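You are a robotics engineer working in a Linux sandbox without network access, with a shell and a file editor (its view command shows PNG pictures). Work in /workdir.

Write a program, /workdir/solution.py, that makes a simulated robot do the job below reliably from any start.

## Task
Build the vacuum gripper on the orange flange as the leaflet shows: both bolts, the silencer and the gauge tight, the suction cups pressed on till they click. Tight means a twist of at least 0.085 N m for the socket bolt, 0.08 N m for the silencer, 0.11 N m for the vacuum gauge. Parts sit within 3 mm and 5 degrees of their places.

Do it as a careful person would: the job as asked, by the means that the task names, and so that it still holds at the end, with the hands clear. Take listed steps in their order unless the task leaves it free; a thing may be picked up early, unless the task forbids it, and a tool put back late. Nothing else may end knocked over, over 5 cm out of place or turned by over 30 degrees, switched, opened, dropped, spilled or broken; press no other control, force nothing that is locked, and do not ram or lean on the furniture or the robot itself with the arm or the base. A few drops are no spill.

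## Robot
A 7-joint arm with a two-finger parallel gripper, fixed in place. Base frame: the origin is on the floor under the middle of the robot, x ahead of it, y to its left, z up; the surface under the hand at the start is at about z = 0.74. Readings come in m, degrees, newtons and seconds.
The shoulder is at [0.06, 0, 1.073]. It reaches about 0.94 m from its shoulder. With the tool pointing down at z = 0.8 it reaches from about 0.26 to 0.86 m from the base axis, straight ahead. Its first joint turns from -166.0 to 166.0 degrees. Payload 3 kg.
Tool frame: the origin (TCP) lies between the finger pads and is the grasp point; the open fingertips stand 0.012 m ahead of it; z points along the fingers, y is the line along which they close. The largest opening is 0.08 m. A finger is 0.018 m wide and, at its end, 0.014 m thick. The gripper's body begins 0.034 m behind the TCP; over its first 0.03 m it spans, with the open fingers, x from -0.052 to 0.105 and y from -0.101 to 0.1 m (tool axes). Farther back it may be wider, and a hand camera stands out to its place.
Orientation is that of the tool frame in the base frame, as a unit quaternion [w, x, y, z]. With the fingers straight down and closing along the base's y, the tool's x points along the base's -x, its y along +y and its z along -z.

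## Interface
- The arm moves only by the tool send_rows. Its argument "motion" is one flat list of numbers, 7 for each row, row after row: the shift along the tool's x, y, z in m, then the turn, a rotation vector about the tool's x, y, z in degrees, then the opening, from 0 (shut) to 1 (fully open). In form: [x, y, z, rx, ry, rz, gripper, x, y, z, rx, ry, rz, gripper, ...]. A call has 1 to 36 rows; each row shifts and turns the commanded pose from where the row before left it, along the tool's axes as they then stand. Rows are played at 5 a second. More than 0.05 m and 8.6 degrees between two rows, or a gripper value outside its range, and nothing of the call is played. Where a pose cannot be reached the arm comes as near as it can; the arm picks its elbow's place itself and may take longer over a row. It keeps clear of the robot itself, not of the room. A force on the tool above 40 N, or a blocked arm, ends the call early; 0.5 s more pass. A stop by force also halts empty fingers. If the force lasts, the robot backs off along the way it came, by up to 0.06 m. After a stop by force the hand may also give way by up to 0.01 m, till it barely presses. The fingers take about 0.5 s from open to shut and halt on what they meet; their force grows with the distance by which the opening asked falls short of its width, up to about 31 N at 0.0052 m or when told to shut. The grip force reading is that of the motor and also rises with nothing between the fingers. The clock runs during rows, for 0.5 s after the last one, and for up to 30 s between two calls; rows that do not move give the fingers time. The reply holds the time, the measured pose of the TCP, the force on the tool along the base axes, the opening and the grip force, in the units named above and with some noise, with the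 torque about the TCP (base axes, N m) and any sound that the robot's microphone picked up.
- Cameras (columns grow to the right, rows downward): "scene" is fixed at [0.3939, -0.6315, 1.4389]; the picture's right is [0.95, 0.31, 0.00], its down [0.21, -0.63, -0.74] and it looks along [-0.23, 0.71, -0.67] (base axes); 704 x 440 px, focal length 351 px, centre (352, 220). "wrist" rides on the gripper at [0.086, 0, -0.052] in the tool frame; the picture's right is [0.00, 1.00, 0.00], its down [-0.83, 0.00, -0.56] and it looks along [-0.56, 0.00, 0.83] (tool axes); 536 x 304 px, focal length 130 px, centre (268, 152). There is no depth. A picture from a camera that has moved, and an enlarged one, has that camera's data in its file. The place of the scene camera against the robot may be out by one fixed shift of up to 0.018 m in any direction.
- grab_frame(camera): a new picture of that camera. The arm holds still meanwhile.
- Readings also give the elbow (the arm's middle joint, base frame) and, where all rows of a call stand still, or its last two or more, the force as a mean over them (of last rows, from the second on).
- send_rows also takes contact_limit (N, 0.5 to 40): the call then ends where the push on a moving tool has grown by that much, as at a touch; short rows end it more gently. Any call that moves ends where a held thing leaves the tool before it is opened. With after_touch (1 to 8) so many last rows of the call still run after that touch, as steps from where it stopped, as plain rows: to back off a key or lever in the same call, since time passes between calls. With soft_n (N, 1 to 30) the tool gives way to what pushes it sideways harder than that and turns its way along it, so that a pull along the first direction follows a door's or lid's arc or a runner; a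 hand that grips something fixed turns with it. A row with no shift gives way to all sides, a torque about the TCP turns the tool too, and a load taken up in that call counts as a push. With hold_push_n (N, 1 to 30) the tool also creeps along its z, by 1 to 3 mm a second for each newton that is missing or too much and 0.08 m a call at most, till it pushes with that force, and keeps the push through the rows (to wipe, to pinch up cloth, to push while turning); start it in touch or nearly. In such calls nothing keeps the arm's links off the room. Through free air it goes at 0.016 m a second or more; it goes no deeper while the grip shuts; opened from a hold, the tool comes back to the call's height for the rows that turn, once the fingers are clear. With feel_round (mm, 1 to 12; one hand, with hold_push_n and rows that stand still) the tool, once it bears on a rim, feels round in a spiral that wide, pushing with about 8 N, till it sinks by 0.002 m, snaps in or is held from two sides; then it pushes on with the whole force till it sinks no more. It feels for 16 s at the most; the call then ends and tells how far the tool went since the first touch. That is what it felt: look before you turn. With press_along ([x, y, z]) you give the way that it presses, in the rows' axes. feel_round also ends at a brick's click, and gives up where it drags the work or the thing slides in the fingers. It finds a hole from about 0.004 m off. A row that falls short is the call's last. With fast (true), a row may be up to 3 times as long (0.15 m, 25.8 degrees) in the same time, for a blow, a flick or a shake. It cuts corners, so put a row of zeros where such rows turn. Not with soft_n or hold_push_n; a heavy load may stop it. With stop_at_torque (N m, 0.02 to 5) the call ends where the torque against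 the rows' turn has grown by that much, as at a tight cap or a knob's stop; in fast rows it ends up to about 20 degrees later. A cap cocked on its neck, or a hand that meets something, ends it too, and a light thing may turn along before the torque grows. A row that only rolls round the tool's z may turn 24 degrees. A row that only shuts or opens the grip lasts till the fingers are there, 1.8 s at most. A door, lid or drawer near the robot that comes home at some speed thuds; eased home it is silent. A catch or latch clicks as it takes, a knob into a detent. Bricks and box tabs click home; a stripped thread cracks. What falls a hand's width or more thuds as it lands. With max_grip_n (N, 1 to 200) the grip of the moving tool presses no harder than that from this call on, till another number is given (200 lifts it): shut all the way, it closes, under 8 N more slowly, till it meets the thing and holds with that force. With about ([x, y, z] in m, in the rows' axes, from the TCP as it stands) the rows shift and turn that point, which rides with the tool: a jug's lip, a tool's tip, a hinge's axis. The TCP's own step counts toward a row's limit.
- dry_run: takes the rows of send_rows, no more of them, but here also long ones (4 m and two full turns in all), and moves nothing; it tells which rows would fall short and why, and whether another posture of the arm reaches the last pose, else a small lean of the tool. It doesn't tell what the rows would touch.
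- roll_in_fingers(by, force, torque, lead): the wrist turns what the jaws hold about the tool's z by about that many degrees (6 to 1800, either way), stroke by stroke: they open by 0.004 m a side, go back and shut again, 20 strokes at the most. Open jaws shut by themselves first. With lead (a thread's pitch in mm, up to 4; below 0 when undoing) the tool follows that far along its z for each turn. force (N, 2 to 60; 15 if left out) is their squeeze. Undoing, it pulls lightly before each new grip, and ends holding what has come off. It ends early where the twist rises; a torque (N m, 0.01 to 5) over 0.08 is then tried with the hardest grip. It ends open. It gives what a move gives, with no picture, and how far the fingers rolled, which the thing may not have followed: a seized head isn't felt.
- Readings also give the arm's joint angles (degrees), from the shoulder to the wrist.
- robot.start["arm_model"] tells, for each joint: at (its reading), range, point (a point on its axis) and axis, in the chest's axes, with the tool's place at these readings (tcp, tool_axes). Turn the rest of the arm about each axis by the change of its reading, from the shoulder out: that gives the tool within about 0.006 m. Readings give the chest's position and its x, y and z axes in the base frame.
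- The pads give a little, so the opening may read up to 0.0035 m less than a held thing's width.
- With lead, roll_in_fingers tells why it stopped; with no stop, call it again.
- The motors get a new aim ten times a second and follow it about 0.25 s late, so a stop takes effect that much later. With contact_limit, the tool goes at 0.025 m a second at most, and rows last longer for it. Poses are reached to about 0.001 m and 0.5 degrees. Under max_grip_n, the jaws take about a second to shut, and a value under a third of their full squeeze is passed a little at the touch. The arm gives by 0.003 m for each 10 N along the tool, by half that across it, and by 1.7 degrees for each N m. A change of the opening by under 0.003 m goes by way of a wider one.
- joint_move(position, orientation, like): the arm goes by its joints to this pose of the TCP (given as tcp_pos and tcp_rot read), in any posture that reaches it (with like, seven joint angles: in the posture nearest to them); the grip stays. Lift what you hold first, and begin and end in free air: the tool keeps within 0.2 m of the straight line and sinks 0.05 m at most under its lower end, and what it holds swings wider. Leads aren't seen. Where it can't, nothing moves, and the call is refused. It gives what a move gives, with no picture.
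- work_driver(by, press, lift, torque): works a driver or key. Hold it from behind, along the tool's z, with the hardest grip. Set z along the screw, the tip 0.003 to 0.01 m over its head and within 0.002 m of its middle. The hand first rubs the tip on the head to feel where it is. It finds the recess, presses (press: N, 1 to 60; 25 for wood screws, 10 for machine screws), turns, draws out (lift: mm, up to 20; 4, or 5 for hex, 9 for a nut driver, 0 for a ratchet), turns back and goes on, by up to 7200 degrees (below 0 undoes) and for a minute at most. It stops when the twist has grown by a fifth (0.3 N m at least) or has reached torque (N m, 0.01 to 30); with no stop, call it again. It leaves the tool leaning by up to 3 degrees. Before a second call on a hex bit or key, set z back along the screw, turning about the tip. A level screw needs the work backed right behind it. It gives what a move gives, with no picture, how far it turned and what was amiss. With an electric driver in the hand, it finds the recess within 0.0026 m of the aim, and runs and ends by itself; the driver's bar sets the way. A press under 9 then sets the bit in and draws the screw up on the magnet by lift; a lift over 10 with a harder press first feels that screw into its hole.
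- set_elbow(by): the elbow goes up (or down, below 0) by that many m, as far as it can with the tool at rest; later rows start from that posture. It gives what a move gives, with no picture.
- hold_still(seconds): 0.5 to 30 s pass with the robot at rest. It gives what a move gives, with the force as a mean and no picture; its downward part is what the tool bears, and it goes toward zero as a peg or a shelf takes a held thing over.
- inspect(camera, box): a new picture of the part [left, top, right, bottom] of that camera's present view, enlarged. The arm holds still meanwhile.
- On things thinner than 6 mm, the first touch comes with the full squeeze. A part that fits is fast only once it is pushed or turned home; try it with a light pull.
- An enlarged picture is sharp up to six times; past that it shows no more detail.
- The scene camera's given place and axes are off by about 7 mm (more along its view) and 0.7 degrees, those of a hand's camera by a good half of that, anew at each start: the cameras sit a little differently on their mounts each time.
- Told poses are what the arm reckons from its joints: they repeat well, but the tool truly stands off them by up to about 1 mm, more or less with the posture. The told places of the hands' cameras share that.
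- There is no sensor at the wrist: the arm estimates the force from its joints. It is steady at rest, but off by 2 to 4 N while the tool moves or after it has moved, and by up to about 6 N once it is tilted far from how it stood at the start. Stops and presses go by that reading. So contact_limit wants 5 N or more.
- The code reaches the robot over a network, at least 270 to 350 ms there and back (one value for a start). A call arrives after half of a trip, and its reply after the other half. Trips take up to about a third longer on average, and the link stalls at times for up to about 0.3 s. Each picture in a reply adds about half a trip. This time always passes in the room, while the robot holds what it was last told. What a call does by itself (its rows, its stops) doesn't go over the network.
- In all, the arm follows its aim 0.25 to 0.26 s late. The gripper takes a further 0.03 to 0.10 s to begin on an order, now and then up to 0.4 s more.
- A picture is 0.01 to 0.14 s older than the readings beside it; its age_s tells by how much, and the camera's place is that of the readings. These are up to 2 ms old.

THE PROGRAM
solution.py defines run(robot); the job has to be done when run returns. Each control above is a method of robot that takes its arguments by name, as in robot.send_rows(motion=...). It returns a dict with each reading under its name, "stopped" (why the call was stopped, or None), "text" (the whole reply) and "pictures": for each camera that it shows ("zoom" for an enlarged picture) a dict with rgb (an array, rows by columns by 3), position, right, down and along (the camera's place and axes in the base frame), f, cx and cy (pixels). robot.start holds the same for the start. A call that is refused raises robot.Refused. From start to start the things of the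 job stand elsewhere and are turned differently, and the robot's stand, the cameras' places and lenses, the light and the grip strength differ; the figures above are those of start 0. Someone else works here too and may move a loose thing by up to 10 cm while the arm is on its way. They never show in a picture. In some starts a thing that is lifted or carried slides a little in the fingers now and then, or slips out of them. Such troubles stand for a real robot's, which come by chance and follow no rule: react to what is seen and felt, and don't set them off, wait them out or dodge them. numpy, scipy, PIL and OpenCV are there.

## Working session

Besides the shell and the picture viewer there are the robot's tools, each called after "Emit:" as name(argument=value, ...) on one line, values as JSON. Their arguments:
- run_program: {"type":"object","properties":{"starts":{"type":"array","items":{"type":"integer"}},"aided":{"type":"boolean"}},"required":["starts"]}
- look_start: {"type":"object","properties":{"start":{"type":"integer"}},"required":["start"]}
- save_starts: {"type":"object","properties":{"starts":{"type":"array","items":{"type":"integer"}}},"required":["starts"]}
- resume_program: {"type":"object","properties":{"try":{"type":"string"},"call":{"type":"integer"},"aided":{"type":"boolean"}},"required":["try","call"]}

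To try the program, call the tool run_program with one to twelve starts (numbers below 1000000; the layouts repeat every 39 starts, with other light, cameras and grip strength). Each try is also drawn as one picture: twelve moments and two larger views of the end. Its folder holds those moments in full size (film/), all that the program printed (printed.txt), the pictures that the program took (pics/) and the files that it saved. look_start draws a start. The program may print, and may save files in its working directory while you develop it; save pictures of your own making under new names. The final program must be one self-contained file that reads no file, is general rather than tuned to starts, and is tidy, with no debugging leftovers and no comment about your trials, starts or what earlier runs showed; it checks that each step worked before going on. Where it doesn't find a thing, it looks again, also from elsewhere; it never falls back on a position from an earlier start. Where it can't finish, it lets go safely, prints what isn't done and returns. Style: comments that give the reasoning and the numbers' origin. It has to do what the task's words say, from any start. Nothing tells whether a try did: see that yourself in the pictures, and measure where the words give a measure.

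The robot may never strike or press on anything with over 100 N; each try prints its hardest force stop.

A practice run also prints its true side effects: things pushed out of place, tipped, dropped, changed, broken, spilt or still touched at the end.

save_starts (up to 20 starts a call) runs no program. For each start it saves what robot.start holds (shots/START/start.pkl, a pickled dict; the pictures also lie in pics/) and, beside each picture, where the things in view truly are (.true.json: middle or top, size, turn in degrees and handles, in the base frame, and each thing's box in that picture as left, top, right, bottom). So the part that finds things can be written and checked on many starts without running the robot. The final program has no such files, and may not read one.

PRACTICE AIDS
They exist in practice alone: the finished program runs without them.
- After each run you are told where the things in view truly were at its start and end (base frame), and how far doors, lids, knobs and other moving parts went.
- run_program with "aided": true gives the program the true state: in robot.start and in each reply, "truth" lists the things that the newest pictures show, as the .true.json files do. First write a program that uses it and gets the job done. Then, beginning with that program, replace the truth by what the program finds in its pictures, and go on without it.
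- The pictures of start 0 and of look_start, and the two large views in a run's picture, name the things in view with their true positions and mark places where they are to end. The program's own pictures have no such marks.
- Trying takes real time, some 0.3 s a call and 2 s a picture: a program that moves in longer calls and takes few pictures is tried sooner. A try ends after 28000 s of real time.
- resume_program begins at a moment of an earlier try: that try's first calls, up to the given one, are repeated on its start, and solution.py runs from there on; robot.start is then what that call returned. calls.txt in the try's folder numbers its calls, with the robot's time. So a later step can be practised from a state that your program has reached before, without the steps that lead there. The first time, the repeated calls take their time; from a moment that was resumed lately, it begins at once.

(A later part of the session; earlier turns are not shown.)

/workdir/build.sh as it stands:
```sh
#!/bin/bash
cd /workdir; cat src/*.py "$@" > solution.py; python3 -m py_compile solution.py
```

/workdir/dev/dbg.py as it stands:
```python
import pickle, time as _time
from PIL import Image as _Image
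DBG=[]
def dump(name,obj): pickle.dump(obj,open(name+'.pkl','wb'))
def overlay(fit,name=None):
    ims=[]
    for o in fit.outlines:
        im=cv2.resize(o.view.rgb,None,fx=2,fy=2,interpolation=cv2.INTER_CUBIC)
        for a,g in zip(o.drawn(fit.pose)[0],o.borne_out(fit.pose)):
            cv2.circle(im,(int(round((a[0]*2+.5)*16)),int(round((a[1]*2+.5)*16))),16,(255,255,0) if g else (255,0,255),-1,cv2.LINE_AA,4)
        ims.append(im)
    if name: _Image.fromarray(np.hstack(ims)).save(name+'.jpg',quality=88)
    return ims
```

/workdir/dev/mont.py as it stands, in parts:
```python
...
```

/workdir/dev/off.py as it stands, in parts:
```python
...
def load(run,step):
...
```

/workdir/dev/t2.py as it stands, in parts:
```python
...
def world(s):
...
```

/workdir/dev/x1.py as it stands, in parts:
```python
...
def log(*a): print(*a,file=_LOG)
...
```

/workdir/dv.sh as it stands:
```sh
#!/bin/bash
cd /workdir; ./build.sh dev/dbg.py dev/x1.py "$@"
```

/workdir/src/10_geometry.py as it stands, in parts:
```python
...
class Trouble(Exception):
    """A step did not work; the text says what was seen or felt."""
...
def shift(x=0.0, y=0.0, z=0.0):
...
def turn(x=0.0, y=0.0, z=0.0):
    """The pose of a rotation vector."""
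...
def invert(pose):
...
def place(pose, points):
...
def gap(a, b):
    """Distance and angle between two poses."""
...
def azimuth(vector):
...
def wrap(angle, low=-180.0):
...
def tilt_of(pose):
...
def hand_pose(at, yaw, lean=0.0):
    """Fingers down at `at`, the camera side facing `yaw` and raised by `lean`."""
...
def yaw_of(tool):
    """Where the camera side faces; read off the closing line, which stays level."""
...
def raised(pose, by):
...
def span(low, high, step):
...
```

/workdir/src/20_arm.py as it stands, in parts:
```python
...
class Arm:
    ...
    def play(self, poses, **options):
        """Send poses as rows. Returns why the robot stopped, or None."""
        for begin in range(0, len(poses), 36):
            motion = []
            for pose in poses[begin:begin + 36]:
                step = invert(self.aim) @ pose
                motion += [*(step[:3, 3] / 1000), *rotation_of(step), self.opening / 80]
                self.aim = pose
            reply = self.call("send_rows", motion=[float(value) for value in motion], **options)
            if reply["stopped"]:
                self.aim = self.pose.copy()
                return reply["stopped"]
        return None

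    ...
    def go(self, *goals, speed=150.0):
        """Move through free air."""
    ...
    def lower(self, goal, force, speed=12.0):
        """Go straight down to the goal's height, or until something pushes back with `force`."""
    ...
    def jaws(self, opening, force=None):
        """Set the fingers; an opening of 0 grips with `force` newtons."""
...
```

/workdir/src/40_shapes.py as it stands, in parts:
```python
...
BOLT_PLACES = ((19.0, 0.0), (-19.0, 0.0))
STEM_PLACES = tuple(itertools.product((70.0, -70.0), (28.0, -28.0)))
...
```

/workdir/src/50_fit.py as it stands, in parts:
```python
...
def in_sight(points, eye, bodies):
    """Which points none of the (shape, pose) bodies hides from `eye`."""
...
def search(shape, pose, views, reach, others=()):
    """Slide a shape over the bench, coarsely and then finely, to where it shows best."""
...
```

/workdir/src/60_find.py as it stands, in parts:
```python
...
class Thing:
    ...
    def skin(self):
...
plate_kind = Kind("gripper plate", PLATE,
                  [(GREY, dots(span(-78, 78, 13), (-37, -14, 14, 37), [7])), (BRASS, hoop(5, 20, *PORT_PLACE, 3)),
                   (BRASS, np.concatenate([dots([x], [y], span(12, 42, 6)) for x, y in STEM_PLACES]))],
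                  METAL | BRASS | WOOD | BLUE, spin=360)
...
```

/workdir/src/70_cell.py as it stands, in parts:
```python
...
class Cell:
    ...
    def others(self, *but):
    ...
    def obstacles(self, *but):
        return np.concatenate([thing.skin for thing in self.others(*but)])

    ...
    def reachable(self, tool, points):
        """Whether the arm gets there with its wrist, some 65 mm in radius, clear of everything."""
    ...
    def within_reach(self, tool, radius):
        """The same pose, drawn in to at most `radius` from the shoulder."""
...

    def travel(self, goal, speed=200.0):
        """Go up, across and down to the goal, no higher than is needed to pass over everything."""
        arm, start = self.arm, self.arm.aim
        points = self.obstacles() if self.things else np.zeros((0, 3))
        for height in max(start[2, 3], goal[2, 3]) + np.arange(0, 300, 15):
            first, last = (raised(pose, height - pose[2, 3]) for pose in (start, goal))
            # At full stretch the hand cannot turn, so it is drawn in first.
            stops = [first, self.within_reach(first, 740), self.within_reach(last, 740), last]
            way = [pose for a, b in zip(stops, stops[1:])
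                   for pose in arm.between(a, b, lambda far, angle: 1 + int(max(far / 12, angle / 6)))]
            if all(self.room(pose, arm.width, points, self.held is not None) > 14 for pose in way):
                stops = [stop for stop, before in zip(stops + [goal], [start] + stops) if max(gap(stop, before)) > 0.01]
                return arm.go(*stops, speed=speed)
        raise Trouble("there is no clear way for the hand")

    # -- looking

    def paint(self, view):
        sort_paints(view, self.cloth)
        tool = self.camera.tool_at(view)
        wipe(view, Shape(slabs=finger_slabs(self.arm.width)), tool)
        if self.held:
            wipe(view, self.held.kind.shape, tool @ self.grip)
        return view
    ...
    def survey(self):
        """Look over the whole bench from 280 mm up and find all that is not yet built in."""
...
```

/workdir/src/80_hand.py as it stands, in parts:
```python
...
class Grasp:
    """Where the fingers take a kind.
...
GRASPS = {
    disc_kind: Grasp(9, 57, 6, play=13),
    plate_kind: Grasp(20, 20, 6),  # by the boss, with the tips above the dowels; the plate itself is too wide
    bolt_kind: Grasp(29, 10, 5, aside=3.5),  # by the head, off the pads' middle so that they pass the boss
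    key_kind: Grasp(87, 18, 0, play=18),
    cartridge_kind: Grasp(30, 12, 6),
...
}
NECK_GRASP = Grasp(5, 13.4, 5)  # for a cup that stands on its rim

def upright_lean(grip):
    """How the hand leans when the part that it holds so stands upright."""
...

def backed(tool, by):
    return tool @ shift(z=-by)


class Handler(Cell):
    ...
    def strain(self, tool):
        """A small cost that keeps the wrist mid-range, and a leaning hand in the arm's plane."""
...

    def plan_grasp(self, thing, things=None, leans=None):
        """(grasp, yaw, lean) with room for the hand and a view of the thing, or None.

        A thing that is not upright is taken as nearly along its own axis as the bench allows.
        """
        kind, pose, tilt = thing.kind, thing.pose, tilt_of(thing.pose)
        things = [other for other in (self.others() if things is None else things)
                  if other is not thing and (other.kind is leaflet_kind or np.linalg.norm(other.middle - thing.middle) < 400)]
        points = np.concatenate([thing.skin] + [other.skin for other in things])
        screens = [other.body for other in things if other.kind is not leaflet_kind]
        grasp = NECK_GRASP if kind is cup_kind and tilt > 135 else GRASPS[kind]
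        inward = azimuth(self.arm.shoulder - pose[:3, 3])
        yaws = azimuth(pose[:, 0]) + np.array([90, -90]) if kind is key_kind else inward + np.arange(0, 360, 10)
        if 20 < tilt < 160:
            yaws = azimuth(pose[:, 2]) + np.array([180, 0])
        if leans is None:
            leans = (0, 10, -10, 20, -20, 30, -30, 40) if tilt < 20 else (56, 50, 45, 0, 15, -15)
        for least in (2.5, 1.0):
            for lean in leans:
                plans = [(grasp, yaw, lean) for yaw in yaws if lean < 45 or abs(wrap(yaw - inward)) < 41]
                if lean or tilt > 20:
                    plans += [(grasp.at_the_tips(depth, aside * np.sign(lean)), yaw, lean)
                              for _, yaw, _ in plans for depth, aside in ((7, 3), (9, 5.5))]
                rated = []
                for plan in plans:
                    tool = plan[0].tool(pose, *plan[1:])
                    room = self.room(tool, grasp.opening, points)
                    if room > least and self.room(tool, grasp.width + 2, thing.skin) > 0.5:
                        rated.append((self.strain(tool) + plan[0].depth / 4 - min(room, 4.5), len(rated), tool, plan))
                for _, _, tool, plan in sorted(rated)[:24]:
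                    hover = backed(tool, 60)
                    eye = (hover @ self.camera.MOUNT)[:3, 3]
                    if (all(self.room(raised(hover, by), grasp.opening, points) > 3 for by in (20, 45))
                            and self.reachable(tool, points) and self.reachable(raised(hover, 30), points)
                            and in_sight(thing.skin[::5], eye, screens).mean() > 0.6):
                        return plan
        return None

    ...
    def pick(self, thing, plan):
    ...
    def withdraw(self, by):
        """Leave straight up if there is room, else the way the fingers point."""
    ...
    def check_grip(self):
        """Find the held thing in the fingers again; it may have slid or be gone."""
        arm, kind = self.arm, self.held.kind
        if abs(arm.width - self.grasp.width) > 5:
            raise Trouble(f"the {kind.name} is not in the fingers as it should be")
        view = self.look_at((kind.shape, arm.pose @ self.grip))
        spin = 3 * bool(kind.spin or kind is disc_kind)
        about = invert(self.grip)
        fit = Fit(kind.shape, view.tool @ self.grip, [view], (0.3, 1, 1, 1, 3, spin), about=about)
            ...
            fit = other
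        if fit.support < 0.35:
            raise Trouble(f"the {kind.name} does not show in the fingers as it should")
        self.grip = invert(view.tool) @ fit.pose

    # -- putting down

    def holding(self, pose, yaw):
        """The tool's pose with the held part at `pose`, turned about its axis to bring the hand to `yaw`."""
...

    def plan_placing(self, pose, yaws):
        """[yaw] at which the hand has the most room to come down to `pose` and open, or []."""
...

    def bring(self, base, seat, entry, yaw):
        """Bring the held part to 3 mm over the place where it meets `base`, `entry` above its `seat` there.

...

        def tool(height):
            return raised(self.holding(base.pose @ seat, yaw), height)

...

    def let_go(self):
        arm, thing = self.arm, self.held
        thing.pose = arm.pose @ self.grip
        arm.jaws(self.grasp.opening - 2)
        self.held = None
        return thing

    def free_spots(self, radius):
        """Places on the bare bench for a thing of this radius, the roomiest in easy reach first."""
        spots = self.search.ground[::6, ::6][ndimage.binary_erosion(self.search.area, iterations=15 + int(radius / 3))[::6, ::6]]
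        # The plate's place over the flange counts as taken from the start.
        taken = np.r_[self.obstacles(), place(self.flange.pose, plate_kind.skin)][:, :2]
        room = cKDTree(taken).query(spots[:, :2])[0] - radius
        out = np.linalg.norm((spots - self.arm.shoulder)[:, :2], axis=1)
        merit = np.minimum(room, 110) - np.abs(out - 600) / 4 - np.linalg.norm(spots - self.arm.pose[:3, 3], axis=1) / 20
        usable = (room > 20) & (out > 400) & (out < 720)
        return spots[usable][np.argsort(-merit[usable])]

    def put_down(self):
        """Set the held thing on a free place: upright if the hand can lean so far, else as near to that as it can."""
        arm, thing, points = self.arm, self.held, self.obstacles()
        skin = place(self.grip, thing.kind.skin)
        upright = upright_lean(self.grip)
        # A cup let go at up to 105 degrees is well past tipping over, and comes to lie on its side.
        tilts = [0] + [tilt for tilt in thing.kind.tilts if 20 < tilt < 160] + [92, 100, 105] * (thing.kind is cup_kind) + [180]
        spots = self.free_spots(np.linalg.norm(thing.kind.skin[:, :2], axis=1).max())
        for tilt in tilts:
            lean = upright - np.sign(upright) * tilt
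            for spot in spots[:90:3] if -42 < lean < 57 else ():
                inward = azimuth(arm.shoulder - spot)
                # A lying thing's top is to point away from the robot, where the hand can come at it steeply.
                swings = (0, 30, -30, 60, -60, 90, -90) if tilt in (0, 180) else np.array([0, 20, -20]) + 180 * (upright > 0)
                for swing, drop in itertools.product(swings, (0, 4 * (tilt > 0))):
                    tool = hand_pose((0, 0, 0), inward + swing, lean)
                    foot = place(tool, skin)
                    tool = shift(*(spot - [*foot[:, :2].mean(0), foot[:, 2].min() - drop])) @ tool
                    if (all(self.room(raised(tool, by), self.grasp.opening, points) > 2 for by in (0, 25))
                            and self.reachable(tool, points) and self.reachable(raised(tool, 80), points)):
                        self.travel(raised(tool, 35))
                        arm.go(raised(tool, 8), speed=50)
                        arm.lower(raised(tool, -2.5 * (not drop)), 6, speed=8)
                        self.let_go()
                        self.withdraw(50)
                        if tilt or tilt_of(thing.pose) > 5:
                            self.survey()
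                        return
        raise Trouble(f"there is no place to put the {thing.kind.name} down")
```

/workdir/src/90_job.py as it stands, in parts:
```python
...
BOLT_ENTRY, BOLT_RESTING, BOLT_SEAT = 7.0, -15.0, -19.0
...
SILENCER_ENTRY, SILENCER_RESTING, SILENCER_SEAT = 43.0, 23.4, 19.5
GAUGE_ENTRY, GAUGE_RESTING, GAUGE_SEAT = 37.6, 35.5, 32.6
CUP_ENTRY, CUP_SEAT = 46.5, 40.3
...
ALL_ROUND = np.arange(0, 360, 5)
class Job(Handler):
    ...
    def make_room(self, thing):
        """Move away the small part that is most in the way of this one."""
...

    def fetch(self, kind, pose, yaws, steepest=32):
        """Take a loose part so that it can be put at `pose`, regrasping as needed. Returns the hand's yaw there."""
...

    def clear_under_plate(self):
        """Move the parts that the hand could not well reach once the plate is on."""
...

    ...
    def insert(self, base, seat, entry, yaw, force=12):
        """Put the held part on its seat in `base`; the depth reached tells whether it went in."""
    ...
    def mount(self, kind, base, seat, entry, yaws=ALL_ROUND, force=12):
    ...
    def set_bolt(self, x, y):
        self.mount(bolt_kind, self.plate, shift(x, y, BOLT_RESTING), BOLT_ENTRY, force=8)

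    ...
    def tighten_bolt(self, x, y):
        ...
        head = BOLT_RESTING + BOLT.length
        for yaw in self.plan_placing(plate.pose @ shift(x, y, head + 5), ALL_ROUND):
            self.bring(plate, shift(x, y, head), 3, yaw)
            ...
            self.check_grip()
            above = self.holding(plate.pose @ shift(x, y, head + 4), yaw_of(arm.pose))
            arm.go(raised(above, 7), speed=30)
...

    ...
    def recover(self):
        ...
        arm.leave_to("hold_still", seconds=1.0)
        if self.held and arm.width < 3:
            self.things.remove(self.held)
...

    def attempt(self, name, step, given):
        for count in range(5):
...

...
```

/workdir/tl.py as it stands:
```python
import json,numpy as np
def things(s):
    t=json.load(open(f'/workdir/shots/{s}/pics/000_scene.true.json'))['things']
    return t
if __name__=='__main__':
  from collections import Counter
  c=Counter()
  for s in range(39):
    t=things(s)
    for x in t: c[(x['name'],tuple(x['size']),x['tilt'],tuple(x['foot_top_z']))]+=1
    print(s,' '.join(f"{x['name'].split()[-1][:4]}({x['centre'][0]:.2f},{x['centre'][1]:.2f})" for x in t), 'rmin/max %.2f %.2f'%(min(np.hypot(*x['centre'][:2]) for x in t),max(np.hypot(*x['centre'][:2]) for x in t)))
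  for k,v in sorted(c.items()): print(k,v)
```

```bash
cd /workdir && python3 - <<'E'
import re
def sub(f,a,b,n=1):
    s=open(f).read(); assert s.count(a)>=1,(f,a); open(f,'w').write(s.replace(a,b) if n==0 else s.replace(a,b,n))
def between(f,a,b,new):
    s=open(f).read(); i=s.index(a); j=s.index(b,i); open(f,'w').write(s[:i]+new+s[j:])
open('dev/ed.py','w').write('''def sub(f,a,b,n=1):
    s=open(f).read(); assert s.count(a)>=1,(f,a); open(f,'w').write(s.replace(a,b) if n==0 else s.replace(a,b,n))
def between(f,a,b,new):
    s=open(f).read(); i=s.index(a); j=s.index(b,i) if b else len(s); open(f,'w').write(s[:i]+new+s[j:])
A,C,S,F,D,L,H,J=[f'/workdir/src/{n}.py' for n in('20_arm','30_camera','40_shapes','50_fit','60_find','70_cell','80_hand','90_job')]
''')
exec(open('dev/ed.py').read())
sub(A,'''            if reply["stopped"]:
                self.aim = self.pose.copy()
                return reply["stopped"]
''','''            if reply["stopped"] or "out of reach" in reply["text"]:
                self.aim = self.pose.copy()
                return reply["stopped"] or "it is out of reach"
''')
between(L,'    def travel(','    # -- looking','''    def route(self, start, goal):
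        """Stops on the way up, across and down to the goal, no higher than is needed to pass over everything."""
        arm, points = self.arm, self.obstacles()

        def room(tool):
            return self.room(tool, max(arm.width, arm.opening), points, self.held is not None)

        def clear(stops, least):
            return all(room(tool) > least for a, b in zip(stops, stops[1:])
                       for tool in arm.between(a, b, lambda far, angle: 1 + int(max(far / 10, angle / 5))))

        def climb(tool, height):
            # The hand crosses upright and short of full stretch, where it is free to turn.
            top = self.within_reach(hand_pose((*tool[:2, 3], height), yaw_of(tool)), 740)
            for rise in (30, 0, 60):
                stops = [tool, raised(tool, np.clip(height - tool[2, 3], 0, rise)), top]
                if clear(stops, min(room(tool) - 1, 5)):
                    return stops
            return None

        for height in max(start[2, 3], goal[2, 3]) + np.arange(0, 300, 15):
            up, down = climb(start, height), climb(goal, height)
            if up and down and clear([up[-1], down[-1]], 14):
                stops = up + down[::-1]
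                return [stop for before, stop in zip(stops, stops[1:]) if max(gap(before, stop)) > 0.01]
        raise Trouble("there is no clear way for the hand")

    def travel(self, goal):
        self.arm.go(*self.route(self.arm.aim, goal) or [goal], speed=200)

''')
sub(L,'''        return np.concatenate([thing.skin for thing in self.others(*but)])''','''        return np.concatenate([np.zeros((0, 3))] + [thing.skin for thing in self.others(*but)])''')
sub(H,"bolt_kind: Grasp(29, 10, 5, aside=3.5)","bolt_kind: Grasp(29, 10, 8, aside=3.5)")
sub(H,'''    def plan_grasp(self, thing, things=None, leans=None):
        """(grasp, yaw, lean) with room for the hand and a view of the thing, or None.
''','''    def plan_grasp(self, thing, things=None, leans=None, suits=lambda grip: True):
        """(grasp, yaw, lean) with room for the hand, a view of the thing and a grip that `suits`, or None.
''')
sub(H,'''                for _, _, tool, plan in sorted(rated)[:24]:''','''                for _, _, tool, plan in sorted(rated):''')
sub(H,'''                            and in_sight(thing.skin[::5], eye, screens).mean() > 0.6):''','''                            and in_sight(thing.skin[::5], eye, screens).mean() > 0.6 and suits(invert(tool) @ pose)):''')
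between(H,'    def holding(','    def bring(','''    def plan_placing(self, thing, grip, pose, yaws):
        """[yaw] at which the hand has the most room to bring a thing down to `pose` and open, or []."""
        points, opening = self.obstacles(thing), GRASPS[thing.kind].opening - 2
        points = points[np.linalg.norm(points - pose[:3, 3], axis=1) < 350]
        rated = []
        for yaw in yaws:
            tool = holding(grip, pose, yaw)
            room = min(self.room(raised(tool, by), opening, points) for by in (0, 12, 30))
            if room > 1.0:
                rated.append((self.strain(tool) - min(room, 6), len(rated), tool, yaw))
        for _, _, tool, yaw in sorted(rated):
            if self.reachable(tool, points) and self.reachable(raised(tool, 100), points):
                return [yaw]
        return []

''')
sub(H,'''def backed(tool, by):''','''def holding(grip, pose, yaw):
    """The tool's pose with a part so held at `pose`, turned about its axis to bring the hand to `yaw`."""
    if yaw is not None:
        pose = pose @ turn(z=yaw - yaw_of(pose @ invert(grip)))
    return pose @ invert(grip)


def backed(tool, by):''')
sub(H,"self.holding(base.pose @ seat, yaw)","holding(self.grip, base.pose @ seat, yaw)")
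sub(H,'''            if fit.support < 0.35:
                raise Trouble(f"the {base.kind.name} does not show where it should")
            base.pose = fit.pose
''','''            if fit.support > 0.35:
                base.pose = fit.pose
            elif not base.mounted:
                raise Trouble(f"the {base.kind.name} does not show where it should")
''')
sub(H,'''        thing.pose = arm.pose @ self.grip
        arm.jaws(''','''        thing.pose = arm.pose @ self.grip
        arm.aim = raised(arm.aim, max(0.0, arm.pose[2, 3] - arm.aim[2, 3]))  # or the hand would lurch on
        arm.jaws(''')
between(J,'    def fetch(','    def clear_under_plate','''    def fetch(self, kind, pose, yaws):
        """Take a loose part so that it can be put at `pose`, regrasping as needed. Returns the hand's yaw there."""
        def placing(thing, grip):
            # The plate hides the flange unless the camera looks past one of its long sides.
            if abs(upright_lean(grip)) > 32 or (kind is plate_kind and abs(grip[1, 0]) < 0.75):
                return []
            return self.plan_placing(thing, grip, pose, yaws)

        for _ in range(7):
            if self.held:
                if self.held.kind is kind:
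                    for yaw in placing(self.held, self.grip):
                        return yaw
                self.put_down()
            loose = sorted(self.loose(kind), key=lambda thing: round(tilt_of(thing.pose) / 45))
            if not loose:
                raise Trouble(f"no loose {kind.name} is to be seen")
            for thing in loose:
                plan = (len(yaws) == 1 and self.plan_grasp(thing, suits=lambda grip: placing(thing, grip))
                        or self.plan_grasp(thing))
                if plan:
                    self.pick(thing, plan)
                    break
            else:
                self.make_room(loose[0])
        raise Trouble(f"no way was found to hold the {kind.name} upright")

''')
sub(J,"self.plan_placing(plate.pose @ shift(x, y, head + 5), ALL_ROUND)","self.plan_placing(self.held, self.grip, plate.pose @ shift(x, y, head + 5), ALL_ROUND)")
sub(J,"self.holding(plate.pose","holding(self.grip, plate.pose")
between(J,'        if self.held and arm.width < 3:','    def attempt(','''        self.withdraw(40)
        if self.held:
            try:
                self.check_grip()
            except Trouble:
                if arm.width > 3:
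                    self.put_down()
                else:
                    self.things.remove(self.held)
                    self.held = None
        if not self.held:
            arm.jaws(60)
        if self.flange:
            self.survey()

''')
E
cat > dev/t3.py <<'E'
exec(open('/workdir/dev/t2.py').read().split("if __name__")[0])
import sys
def full(s):
    j=world(s)
    T={t['name']:t for cam in('scene','wrist') for t in json.load(open(f'/workdir/shots/{s}/pics/000_{cam}.true.json'))['things']}
    if 'gauge stand' not in T: return None
    g=1000*np.array(T['gauge stand']['centre'])
    F=shift(g[0],g[1],790)@turn(z=T['gauge stand']['yaw'])
    F=F@shift(125.2,-75.3,0)
    j.flange=Thing(flange_kind,F,True); j.things.insert(0,j.flange)
    if 'leaflet' in T:
        c=1000*np.array(T['leaflet']['centre']); j.things.append(Thing(leaflet_kind,shift(*c)@turn(z=T['leaflet']['yaw'])@turn(x=-34)@shift(z=-159),True))
    return j
if __name__=='__main__':
  for s in range(39):
    j=full(s)
    if not j: print(s,'?'); continue
    F=j.flange.pose; P=raised(F,14); j.things=[t for t in j.things if t.kind not in GRASPS or t.kind is key_kind]
    j.things+=[Thing(disc_kind,F,True),Thing(plate_kind,P,True)]
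    out=[]
    for kind,seat in [(bolt_kind,(x,y,BOLT_RESTING)) for x,y in BOLT_PLACES]+[(cartridge_kind,(0,0,7)),(silencer_kind,(0,0,SILENCER_RESTING)),(gauge_kind,(45,0,GAUGE_RESTING))]+[(cup_kind,(x,y,CUP_SEAT)) for x,y in STEM_PLACES]:
        t=Thing(kind,P@shift(*seat),True); grip=invert(GRASPS[kind].tool(np.eye(4),0,0))
        y=j.plan_placing(t,grip,t.pose,ALL_ROUND)
        out.append(f"{wrap(y[0]-azimuth(F[:,0])):.0f}:{j.room(holding(grip,t.pose,y[0]),GRASPS[kind].opening-2,j.obstacles()):.0f}" if y else 'NONE'); j.things.append(t)
    print(s,F[:2,3].round(),round(azimuth(F[:,0])),*out)
E
python3 dev/t3.py
```

```text
0 [438. 459.] -45 -20:3 -165:3 -40:5 -40:11 -15:7 -95:6 -45:15 -35:16 -30:7
1 ?
2 [438. 459.] -45 -20:3 -165:3 -40:5 -40:11 -15:7 -95:6 -45:15 -35:16 -30:7
3 ?
4 ?
5 ?
6 ?
7 ?
8 [332. 494.] -45 -20:3 -165:3 -30:4 -30:11 -15:7 15:8 -35:9 -25:16 -30:7
9 ?
10 ?
11 ?
12 ?
13 [473. 494.] -45 -20:3 -165:3 -40:5 -40:11 -15:7 -95:6 -45:15 -35:16 -35:9
14 [579. 388.] -45 -20:3 -165:3 -55:5 -55:11 -15:7 -95:6 -60:15 -45:17 -45:15
15 ?
16 [403. 494.] -45 -20:3 -165:3 -35:5 -35:11 -15:7 -95:6 -40:12 -30:16 -30:7
17 [403. 424.] -45 -20:3 -165:3 -40:5 -40:11 -15:7 -95:6 -45:15 -30:16 -30:7
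18 ?
19 ?
20 ?
21 ?
22 ?
23 [509. 459.] -45 -20:3 -165:3 -45:5 -45:11 -15:7 -95:6 -50:17 -40:16 -40:12
24 [509. 388.] -45 -20:3 -165:3 -50:5 -50:11 -15:7 -95:6 -55:17 -45:17 -40:12
25 [335. 535.] 0 -20:3 -165:3 -70:5 -65:7 -15:7 -95:6 -80:8 -65:17 -65:17
26 ?
27 ?
28 ?
29 [615. 353.] -45 -20:3 -165:3 -60:5 -60:9 -15:7 -95:6 -65:14 -50:17 -50:17
30 [438. 530.] -45 -20:3 -165:3 -35:5 -35:11 -15:7 -95:6 -40:12 -30:16 -30:7
31 ?
32 ?
33 [685. -85.] -90 -20:3 -165:3 -55:5 -55:11 -15:7 -95:6 -60:15 -45:17 -45:15
34 ?
35 ?
36 [438. 459.] -45 -20:3 -165:3 -40:5 -40:11 -15:7 -95:6 -45:15 -35:16 -30:7
37 ?
38 ?
```

```bash
cd /workdir && python3 - <<'E'
exec(open('dev/ed.py').read())
between(H,'    def free_spots(','','''    def free_spots(self, radius):
        """Places on the bare bench for a thing of this radius, the roomiest in easy reach first."""
        inside = ndimage.binary_erosion(self.search.area, iterations=10 + int(radius / 3))
        spots = self.search.ground[::6, ::6][inside[::6, ::6]]
        # The plate's place over the flange counts as taken from the start.
        taken = np.r_[self.obstacles(), place(self.flange.pose, plate_kind.skin)][:, :2]
        room = cKDTree(taken).query(spots[:, :2])[0] - radius
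        out = np.linalg.norm((spots - self.arm.shoulder)[:, :2], axis=1)
        merit = np.minimum(room, 110) - np.abs(out - 540) / 4 - np.linalg.norm(spots - self.arm.pose[:3, 3], axis=1) / 20
        usable = (room > 8) & (out > 350) & (out < 770)
        return spots[usable][np.argsort(-merit[usable])]

    def plan_parking(self):
        """The tool's pose for setting the held thing down, as near to upright as the hand can lean."""
        thing, kind, points = self.held, self.held.kind, self.obstacles()
        skin, upright = place(self.grip, kind.skin), upright_lean(self.grip)
        spots = self.free_spots(np.linalg.norm(kind.skin[:, :2], axis=1).max())
        lying = [rest for rest in kind.rests if 20 < tilt_of(rest) < 160]
        # A cup let go at up to 105 degrees is well past tipping over, and comes to lie on its side.
        for tilt in [0, *map(tilt_of, lying), *(92, 100, 105) * (kind is cup_kind), 180]:
            lean, stands = upright - np.sign(upright) * tilt, tilt in (0, 180)
            for spot in spots[:400:4] if -42 < lean < 57 else ():
                inward = azimuth(self.arm.shoulder - spot)
                # A lying thing's top is to point away from the robot, where the hand can come at it steeply.
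                for swing in (0, 30, -30, 60, -60, 90, -90) if stands else np.array([0, 20, -20]) + 180 * (upright > 0):
                    tool = hand_pose((0, 0, 0), inward + swing, lean)
                    foot = place(tool, skin)
                    tool = shift(*(spot - [*foot[:, :2].mean(0), foot[:, 2].min()])) @ tool
                    if not (all(self.room(raised(tool, by), self.grasp.opening, points) > 2 for by in (0, 25))
                            and self.reachable(tool, points) and self.reachable(raised(tool, 70), points)):
                        continue
                    if stands:
                        return tool
                    laid = Thing(kind, shift(*spot) @ turn(z=azimuth((tool @ self.grip)[:, 2]) - 90) @ lying[0])
                    if self.plan_grasp(laid, leans=STEEP):
                        return tool
        raise Trouble(f"there is no place to put the {kind.name} down")

    def put_down(self):
        """Set the held thing on a free place."""
        arm, tool = self.arm, self.plan_parking()
        self.travel(raised(tool, 35))
        arm.go(raised(tool, 8), speed=50)
        arm.lower(raised(tool, -1), 10, speed=8)
        thing = self.let_go()
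        self.withdraw(50)
        if tilt_of(thing.pose) > 5:
            self.survey()
''')
sub(H,"else (56, 50, 45, 0, 15, -15)","else (*STEEP, 0, 15, -15)")
sub(H,"NECK_GRASP =","STEEP = (56, 50, 45)  # leans for a thing that is not upright; past 56 the hand's body meets the bench\nNECK_GRASP =")
sub(J,'''        self.mount(bolt_kind, self.plate, shift(x, y, BOLT_RESTING), BOLT_ENTRY, force=8)''','''        # The fingers pass the boss only with the camera side facing away from it.
        outward = azimuth(self.plate.pose[:3, :2] @ (x, y))
        self.mount(bolt_kind, self.plate, shift(x, y, BOLT_RESTING), BOLT_ENTRY, outward + span(-10, 10, 5), force=8)''')
E
cat > /tmp/t.py <<'E'
exec(open('/workdir/dev/off.py').read())
c=load('021_start0',4)
for lean in (45,50,56):
    ok=[r for r in range(300,800,10) if c.reachable(t:=hand_pose((60+r,0,748),180,lean),np.zeros((1,3))) and c.reachable(raised(backed(t,60),30),np.zeros((1,3)))]
    print(lean,ok[0],ok[-1])
import time
for kind,tilt,lean in ((bolt_kind,2,0),(cup_kind,1,56),(cup_kind,1,45),(cup_kind,2,0),(gauge_kind,1,56),(gauge_kind,3,0),(gauge_kind,2,0),(silencer_kind,2,0),(cartridge_kind,2,0),(plate_kind,0,0),(disc_kind,0,0)):
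    pose=shift(500,100,740)@turn(z=-90)@kind.rests[tilt]
    t=Thing(kind,pose); t0=time.time()
    p=c.plan_grasp(t,leans=[lean])
    if not p: print(kind.name,tilt,lean,'no grasp'); continue
    c.held=t; c.grasp=p[0]; c.grip=invert(p[0].tool(pose,*p[1:]))@pose
    try:
        tool=c.plan_parking(); print(kind.name,round(tilt_of(pose)),lean,p[0].depth,'->',round(tilt_of(tool@c.grip)),'hand',round(tilt_of(tool@turn(x=180))),tool[:3,3].round(),round(time.time()-t0,1))
    except Trouble as e: print(kind.name,tilt,lean,e,round(time.time()-t0,1))
    c.held=None
E
python3 /tmp/t.py; ./dv.sh
```

```text
45 300 580
50 300 560
56 300 540
socket bolt 86 0 9 -> 86 hand 0 [230. 520. 754.] 0.0
suction cup 180 56 9 -> 100 hand 24 [221. 492. 765.] 6.1
suction cup 180 45 9 -> 105 hand 30 [172. 516. 765.] 5.1
suction cup 80 0 7 -> 80 hand 0 [230. 519. 762.] 0.1
vacuum gauge 1 56 no grasp
vacuum gauge 55 0 7 -> 90 hand 35 [229. 515. 760.] 0.1
vacuum gauge 90 0 7 -> 90 hand 0 [227. 511. 762.] 0.1
silencer 90 0 6 -> 90 hand 0 [229. 515. 759.] 0.1
ejector cartridge 90 0 9 -> 90 hand 0 [230. 519. 755.] 0.0
gripper plate 0 0 6 -> 0 hand 0 [176. 639. 766.] 0.1
adapter disc 0 0 6 -> 0 hand 0 [189. 524. 755.] 0.1
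```

Emit:
run_program(starts=[0,2,4,3,5])

```text
start 0: the program ran to its end; ended at 1040 s after 491 calls; force stops 0; side effects: none; picture: runs/022_start0/film.png
truly, at the start (base frame, m): adapter disc middle [0.29, 0.414, 0.747], turned 4.0 degrees; gripper plate middle [0.203, 0.615, 0.764], turned -175.0 degrees; ejector cartridge middle [0.406, 0.361, 0.758], turned 82.0 degrees; silencer middle [0.651, 0.285, 0.753], turned -34.0 degrees; vacuum gauge middle [0.484, 0.599, 0.753], turned -88.0 degrees; suction cup middle [0.587, 0.46, 0.753], turned -172.0 degrees; suction cup middle [0.373, 0.295, 0.753], turned 32.0 degrees; suction cup middle [0.534, 0.501, 0.753], turned 110.0 degrees; suction cup middle [0.675, 0.241, 0.753], turned -49.0 degrees; gauge stand middle [0.403, 0.601, 0.745], turned -45.0 degrees; hex key middle [0.618, 0.332, 0.793], turned -41.0 degrees; peg board middle [0.541, 0.279, 0.747], turned -45.0 degrees; drilled block middle [0.58, 0.365, 0.751], turned -41.0 degrees
truly, at the end (base frame, m): gripper plate middle [0.439, 0.46, 0.827], turned -45.0 degrees; socket bolt middle [0.452, 0.446, 0.801], turned 44.0 degrees; socket bolt middle [0.425, 0.473, 0.801], turned -146.0 degrees; silencer middle [0.439, 0.46, 0.837], turned 23.0 degrees; vacuum gauge middle [0.47, 0.428, 0.85], turned -63.0 degrees; suction cup middle [0.468, 0.391, 0.857], turned -144.0 degrees; suction cup middle [0.409, 0.529, 0.857], turned 48.0 degrees; suction cup middle [0.508, 0.43, 0.857], turned -77.0 degrees; suction cup middle [0.369, 0.49, 0.857], turned -21.0 degrees; gauge stand middle [0.403, 0.601, 0.745], turned -45.0 degrees; hex key middle [0.618, 0.332, 0.793], turned -41.0 degrees; drilled block middle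 [0.58, 0.365, 0.751], turned -42.0 degrees; leaflet middle [0.645, 0.67, 0.873], turned -47.0 degrees; peg board middle [0.541, 0.279, 0.747], turned -45.0 degrees
suction cup 3: the arm did not get where it was sent (it fell short)
The gripper is built.

start 2: the program ran to its end; ended at 1141 s after 499 calls; force stops 0; side effects: none; picture: runs/022_start2/film.png
truly, at the start (base frame, m): adapter disc middle [0.268, 0.447, 0.747], turned -93.0 degrees; gripper plate middle [0.248, 0.691, 0.764], turned 177.0 degrees; ejector cartridge middle [0.424, 0.36, 0.758], turned -41.0 degrees; socket bolt middle [0.343, 0.554, 0.756], turned 47.0 degrees; socket bolt middle [0.537, 0.179, 0.756], turned -173.0 degrees; silencer middle [0.522, 0.436, 0.753], turned -1.0 degrees; vacuum gauge middle [0.342, 0.377, 0.753], turned -174.0 degrees; suction cup middle [0.428, 0.26, 0.753], turned -163.0 degrees; suction cup middle [0.512, 0.614, 0.753], turned -127.0 degrees; suction cup middle [0.688, 0.23, 0.753], turned 51.0 degrees; suction cup middle [0.481, 0.393, 0.753], turned 135.0 degrees; gauge stand middle [0.403, 0.601, 0.745], turned -45.0 degrees; hex key middle [0.654, 0.342, 0.793], turned -38.0 degrees; peg board middle [0.541, 0.279, 0.747], turned -45.0 degrees; drilled block middle [0.614, 0.373, 0.751], turned -38.0 degrees; leaflet middle [0.617, 0.73, 0.873], turned -46.0 degrees
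truly, at the end (base frame, m): gripper plate middle [0.438, 0.459, 0.827], turned -44.0 degrees; socket bolt middle [0.425, 0.473, 0.801], turned 5.0 degrees; socket bolt middle [0.452, 0.446, 0.801], turned -124.0 degrees; silencer middle [0.438, 0.459, 0.837], turned -59.0 degrees; vacuum gauge middle [0.471, 0.428, 0.85], turned -138.0 degrees; suction cup middle [0.408, 0.528, 0.857], turned -138.0 degrees; suction cup middle [0.508, 0.43, 0.857], turned 180.0 degrees; suction cup middle [0.369, 0.488, 0.857], turned 91.0 degrees; suction cup middle [0.469, 0.39, 0.857], turned 61.0 degrees; gauge stand middle [0.403, 0.601, 0.745], turned -45.0 degrees; hex key middle [0.653, 0.341, 0.793], turned -38.0 degrees; drilled block middle [0.614, 0.372, 0.751], turned -38.0 degrees; peg board middle [0.541, 0.279, 0.747], turned -45.0 degrees; leaflet middle [0.617, 0.73, 0.873], turned -46.0 degrees
The gripper is built.

start 4: the program ran to its end; ended at 402 s after 278 calls; force stops 0; side effects: none; picture: runs/022_start4/film.png
truly, at the start (base frame, m): adapter disc middle [0.455, 0.428, 0.747], turned 157.0 degrees; gripper plate middle [0.285, 0.752, 0.764], turned 119.0 degrees; ejector cartridge middle [0.462, 0.599, 0.758], turned 83.0 degrees; socket bolt middle [0.664, 0.436, 0.756], turned -27.0 degrees; silencer middle [0.591, 0.506, 0.753], turned 27.0 degrees; vacuum gauge middle [0.386, 0.625, 0.753], turned 18.0 degrees; suction cup middle [0.55, 0.608, 0.753], turned -124.0 degrees; suction cup middle [0.813, 0.327, 0.753], turned -172.0 degrees; suction cup middle [0.617, 0.561, 0.753], turned 128.0 degrees; suction cup middle [0.555, 0.266, 0.753], turned 91.0 degrees
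truly, at the end (base frame, m): gripper plate middle [0.509, 0.531, 0.828], turned -45.0 degrees; ejector cartridge middle [0.68, 0.149, 0.758], turned 1.0 degrees; silencer middle [0.424, 0.405, 0.753], turned -39.0 degrees; vacuum gauge middle [0.386, 0.625, 0.753], turned 18.0 degrees; suction cup middle [0.323, 0.532, 0.753], turned -150.0 degrees; suction cup middle [0.813, 0.327, 0.753], turned -172.0 degrees; suction cup middle [0.617, 0.561, 0.753], turned 128.0 degrees; suction cup middle [0.555, 0.266, 0.753], turned 91.0 degrees; hex key middle [0.758, 0.483, 0.793], turned -28.0 degrees; leaflet middle [0.762, 0.694, 0.873], turned -43.0 degrees; gauge stand middle [0.474, 0.672, 0.745], turned -45.0 degrees; drilled block middle [0.714, 0.506, 0.751], turned -28.0 degrees; peg board middle [0.612, 0.35, 0.747], turned -45.0 degrees
the gripper plate: the arm did not get where it was sent (it fell short)
the gripper plate: no loose gripper plate is to be seen
the gripper plate: no loose gripper plate is to be seen
the gripper plate: no loose gripper plate is to be seen
the gripper plate: no loose gripper plate is to be seen
Not done: the gripper plate, putting in bolt 1, putting in bolt 2, tightening bolt 1, tightening bolt 2, putting the key back, the ejector cartridge, the silencer, the vacuum gauge, suction cup 1, suction cup 2, suction cup 3, suction cup 4

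start 3: the program ran to its end; ended at 1339 s after 625 calls; force stops 0; side effects: none; picture: runs/022_start3/film.png
truly, at the start (base frame, m): adapter disc middle [0.59, -0.509, 0.747], turned 46.0 degrees; gripper plate middle [0.62, -0.235, 0.764], turned -140.0 degrees; ejector cartridge middle [0.403, -0.5, 0.758], turned 121.0 degrees; socket bolt middle [0.396, -0.3, 0.756], turned -57.0 degrees; socket bolt middle [0.28, -0.371, 0.756], turned -107.0 degrees; silencer middle [0.343, -0.576, 0.753], turned 80.0 degrees; vacuum gauge middle [0.303, -0.411, 0.753], turned 5.0 degrees; suction cup middle [0.694, -0.462, 0.753], turned 179.0 degrees; suction cup middle [0.513, -0.492, 0.753], turned -145.0 degrees; suction cup middle [0.183, -0.49, 0.753], turned 142.0 degrees; suction cup middle [0.405, -0.368, 0.753], turned -28.0 degrees
truly, at the end (base frame, m): gripper plate middle [0.495, -0.403, 0.827], turned -135.0 degrees; socket bolt middle [0.508, -0.39, 0.801], turned 145.0 degrees; socket bolt middle [0.482, -0.416, 0.801], turned -85.0 degrees; silencer middle [0.495, -0.403, 0.837], turned 104.0 degrees; vacuum gauge middle [0.463, -0.435, 0.85], turned 57.0 degrees; suction cup middle [0.525, -0.334, 0.857], turned 84.0 degrees; suction cup middle [0.465, -0.472, 0.857], turned 42.0 degrees; suction cup middle [0.564, -0.374, 0.858], turned -167.0 degrees; suction cup middle [0.426, -0.433, 0.857], turned 14.0 degrees; gauge stand middle [0.666, -0.401, 0.745], turned -149.0 degrees; peg board middle [0.315, -0.506, 0.747], turned -135.0 degrees; leaflet middle [0.782, -0.572, 0.873], turned -135.0 degrees; hex key middle [0.386, -0.649, 0.793], turned -135.0 degrees; drilled block middle [0.421, -0.614, 0.751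], turned -135.0 degrees
The gripper is built.

start 5: the program ran to its end; ended at 1226 s after 567 calls; force stops 0; side effects: none; picture: runs/022_start5/film.png
truly, at the start (base frame, m): adapter disc middle [0.001, 0.597, 0.747], turned 80.0 degrees; gripper plate middle [-0.115, 0.601, 0.764], turned 86.0 degrees; ejector cartridge middle [0.223, 0.662, 0.758], turned -48.0 degrees; socket bolt middle [0.183, 0.777, 0.756], turned -113.0 degrees; silencer middle [0.174, 0.566, 0.753], turned -3.0 degrees; vacuum gauge middle [0.032, 0.765, 0.753], turned 114.0 degrees; suction cup middle [0.182, 0.667, 0.761], turned 176.0 degrees; suction cup middle [0.027, 0.654, 0.753], turned -77.0 degrees; suction cup middle [0.088, 0.722, 0.753], turned -155.0 degrees; suction cup middle [0.144, 0.5, 0.753], turned -46.0 degrees; peg board middle [0.335, 0.58, 0.747], turned 0.0 degrees; hex key middle [0.374, 0.68, 0.793], turned -34.0 degrees; drilled block middle [0.333, 0.708, 0.751], turned -34.0 degrees
truly, at the end (base frame, m): gripper plate middle [0.135, 0.635, 0.827], turned 0.0 degrees; silencer middle [0.135, 0.635, 0.837], turned 39.0 degrees; vacuum gauge middle [0.18, 0.635, 0.85], turned 151.0 degrees; suction cup middle [0.205, 0.606, 0.858], turned -156.0 degrees; suction cup middle [0.027, 0.654, 0.753], turned -77.0 degrees; suction cup middle [0.205, 0.663, 0.857], turned -173.0 degrees; suction cup middle [0.065, 0.663, 0.857], turned -32.0 degrees; leaflet middle [0.091, 0.928, 0.873], turned 4.0 degrees; hex key middle [0.375, 0.68, 0.793], turned -34.0 degrees; gauge stand middle [0.01, 0.71, 0.745], turned 0.0 degrees; drilled block middle [0.333, 0.708, 0.751], turned -34.0 degrees; peg board middle [0.335, 0.58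, 0.747], turned 0.0 degrees
suction cup 4: the hand cannot get at the suction cup
suction cup 4: the hand cannot get at the suction cup
suction cup 4: the hand cannot get at the suction cup
suction cup 4: the hand cannot get at the suction cup
suction cup 4: the hand cannot get at the suction cup
Not done: suction cup 4
```

```bash
cd /workdir; cat > lg.sh <<'E'
#!/bin/bash
# lg.sh RUN : compact log
grep -v "^ o\|^     [a-z][a-z ]* \[\|home_in\|let_go\|> bring" /workdir/runs/$1*/log.txt | sed 's/tcp_pos: //; s/wrist_force/F/; s/moment: \[[^]]*\];//; s/grasp_force/g/; s/stopped in row [0-9]*: the force on the tool changed by as much a.*/touch/' | cut -c1-${2:-170}
E
chmod +x lg.sh; ./lg.sh 022_start0 420 | sed -n '/==== 6/,$p' | head -120
```

```text
==== 6 tightening bolt 1 t=201 call=148
> pick hex key t=201 call=148 [619. 331. 793.] tilt 0 yaw -131 lean 0 depth 0
  t=299.8 work_driver {'by': 3600, 'press': 10, 'lift': 5, 'torque': 0.25} 
     [0.4522, 0.444, 0.9076]; F: [1.9, 0.7, -0.7];  width: 0.0176; g: 31.4; turned: 794.0
  t=354.5 work_driver {'by': 3600, 'press': 10, 'lift': 5, 'torque': 0.25} STOP:the twist has grown
     [0.4528, 0.4446, 0.8996]; F: [0.7, 0.0, -1.7];  width: 0.0176; g: 31.2; turned: 659.0; stopped: the twist has grown
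==== 7 tightening bolt 2 t=356 call=180
  t=428.6 work_driver {'by': 3600, 'press': 10, 'lift': 5, 'torque': 0.25} 
     [0.4248, 0.4713, 0.9081]; F: [-0.2, -0.1, -0.7];  width: 0.0176; g: 31.9; turned: 411.0
  t=486.7 work_driver {'by': 3600, 'press': 10, 'lift': 5, 'torque': 0.25} 
     [0.4244, 0.4708, 0.9058]; F: [-0.4, -1.2, -1.4];  width: 0.0176; g: 31.4; turned: 784.0
  t=513.8 work_driver {'by': 3600, 'press': 10, 'lift': 5, 'torque': 0.25} STOP:the twist has grown
     [0.4248, 0.4716, 0.8995]; F: [0.2, 0.9, -0.3];  width: 0.0176; g: 31.1; turned: 126.0; stopped: the twist has grown
==== 8 putting the key back t=516 call=203
  t=529.3 send_rows {'contact_limit': 7} 
     [0.6184, 0.3312, 0.8313]; F: [0.6, 0.3, 2.8];  width: 0.0176; g: 31.8
==== 9 the ejector cartridge t=533 call=215
> pick ejector cartridge t=533 call=215 [407. 360. 758.] tilt 0 yaw -104 lean 0 depth 6
  t=560.5 send_rows {'contact_limit': 14} 
     [0.4392, 0.4588, 0.8483]; F: [-0.9, -2.7, 9.4];  width: 0.011; g: 31.2
  height ejector cartridge [7.16 0.96] want 7.0
==== 10 the silencer t=566 call=242
> pick silencer t=566 call=242 [652. 285. 754.] tilt 0 yaw 176 lean 20 depth 9
  t=613.4 send_rows {'contact_limit': 8} STOP:stopped in row 12: the force on the tool changed by as much 
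     [0.438, 0.4576, 0.8582]; F: [-1.8, -1.4, 1.2];  width: 0.0251; g: 31.2
  height silencer [23.28  0.78] want 23.4
  t=703.6 roll_in_fingers {'by': 1440, 'force': 15, 'torque': 0.18, 'lead': 1.4} STOP:the twist at the wrist rose to the torque asked for
     [0.439, 0.4593, 0.8526]; F: [-0.2, 0.2, 0.6]; mean force: [0.07, 0.2, 0.81];  width: 0.0389; g: 0.1; fingers rolled: 1032.0; strokes: 9; stopped: the twist at the wrist rose to the torque asked for
  height silencer [20.52  0.87] want 19.5
==== 11 the vacuum gauge t=706 call=287
> pick vacuum gauge t=706 call=287 [484. 598. 754.] tilt 0 yaw -85 lean 0 depth 7
  t=738.7 send_rows {'contact_limit': 8} 
     [0.4711, 0.4273, 0.8679]; F: [-2.5, -0.7, 6.7];  width: 0.0275; g: 31.1
  height vacuum gauge [35.75  0.84] want 35.5
  t=830.0 roll_in_fingers {'by': 1440, 'force': 15, 'torque': 0.22, 'lead': 1.0} STOP:the twist at the wrist rose to the torque asked for
     [0.471, 0.4271, 0.8648]; F: [-0.1, 0.6, -0.4]; mean force: [0.0, 0.78, -0.65];  width: 0.0436; g: 0.0; fingers rolled: 1041.0; strokes: 8; stopped: the twist at the wrist rose to the torque asked for
  height vacuum gauge [32.71  0.83] want 32.6
==== 12 suction cup 1 t=832 call=330
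> pick suction cup t=832 call=330 [535. 501. 752.] tilt 0 yaw 47 lean -10 depth -2
  t=869.9 send_rows {'contact_limit': 18} 
     [0.5094, 0.4301, 0.8667]; F: [-0.1, -2.9, 3.1];  width: 0.0286; g: 31.0; heard: snap
  height suction cup [40.29  0.85] want 40.3
==== 13 suction cup 2 t=874 call=355
> pick suction cup t=874 call=355 [588. 459. 752.] tilt 0 yaw -119 lean 0 depth -2
  t=901.5 send_rows {'contact_limit': 18} 
     [0.4688, 0.39, 0.8666]; F: [3.1, -2.7, 9.0];  width: 0.0284; g: 30.8; heard: snap
  height suction cup [40.91  0.75] want 40.3
==== 14 suction cup 3 t=907 call=382
> pick suction cup t=907 call=382 [374. 295. 753.] tilt 0 yaw -97 lean 0 depth -2
> recover  t=951 call=416
> survey t=954
  t=990.6 send_rows {'contact_limit': 18} 
     [0.4097, 0.5289, 0.8663]; F: [-2.9, -4.4, 6.8];  width: 0.0284; g: 31.6; heard: snap
  height suction cup [40.29  0.81] want 40.3
==== 15 suction cup 4 t=995 call=457
> pick suction cup t=995 call=457 [676. 240. 753.] tilt 0 yaw -109 lean 0 depth -2
  t=1031.2 send_rows {'contact_limit': 18} 
     [0.3701, 0.4889, 0.8676]; F: [-2.5, -3.1, 8.4];  width: 0.0284; g: 31.0; heard: snap
  height suction cup [40.58  0.82] want 40.3
END t= 1039.9
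```

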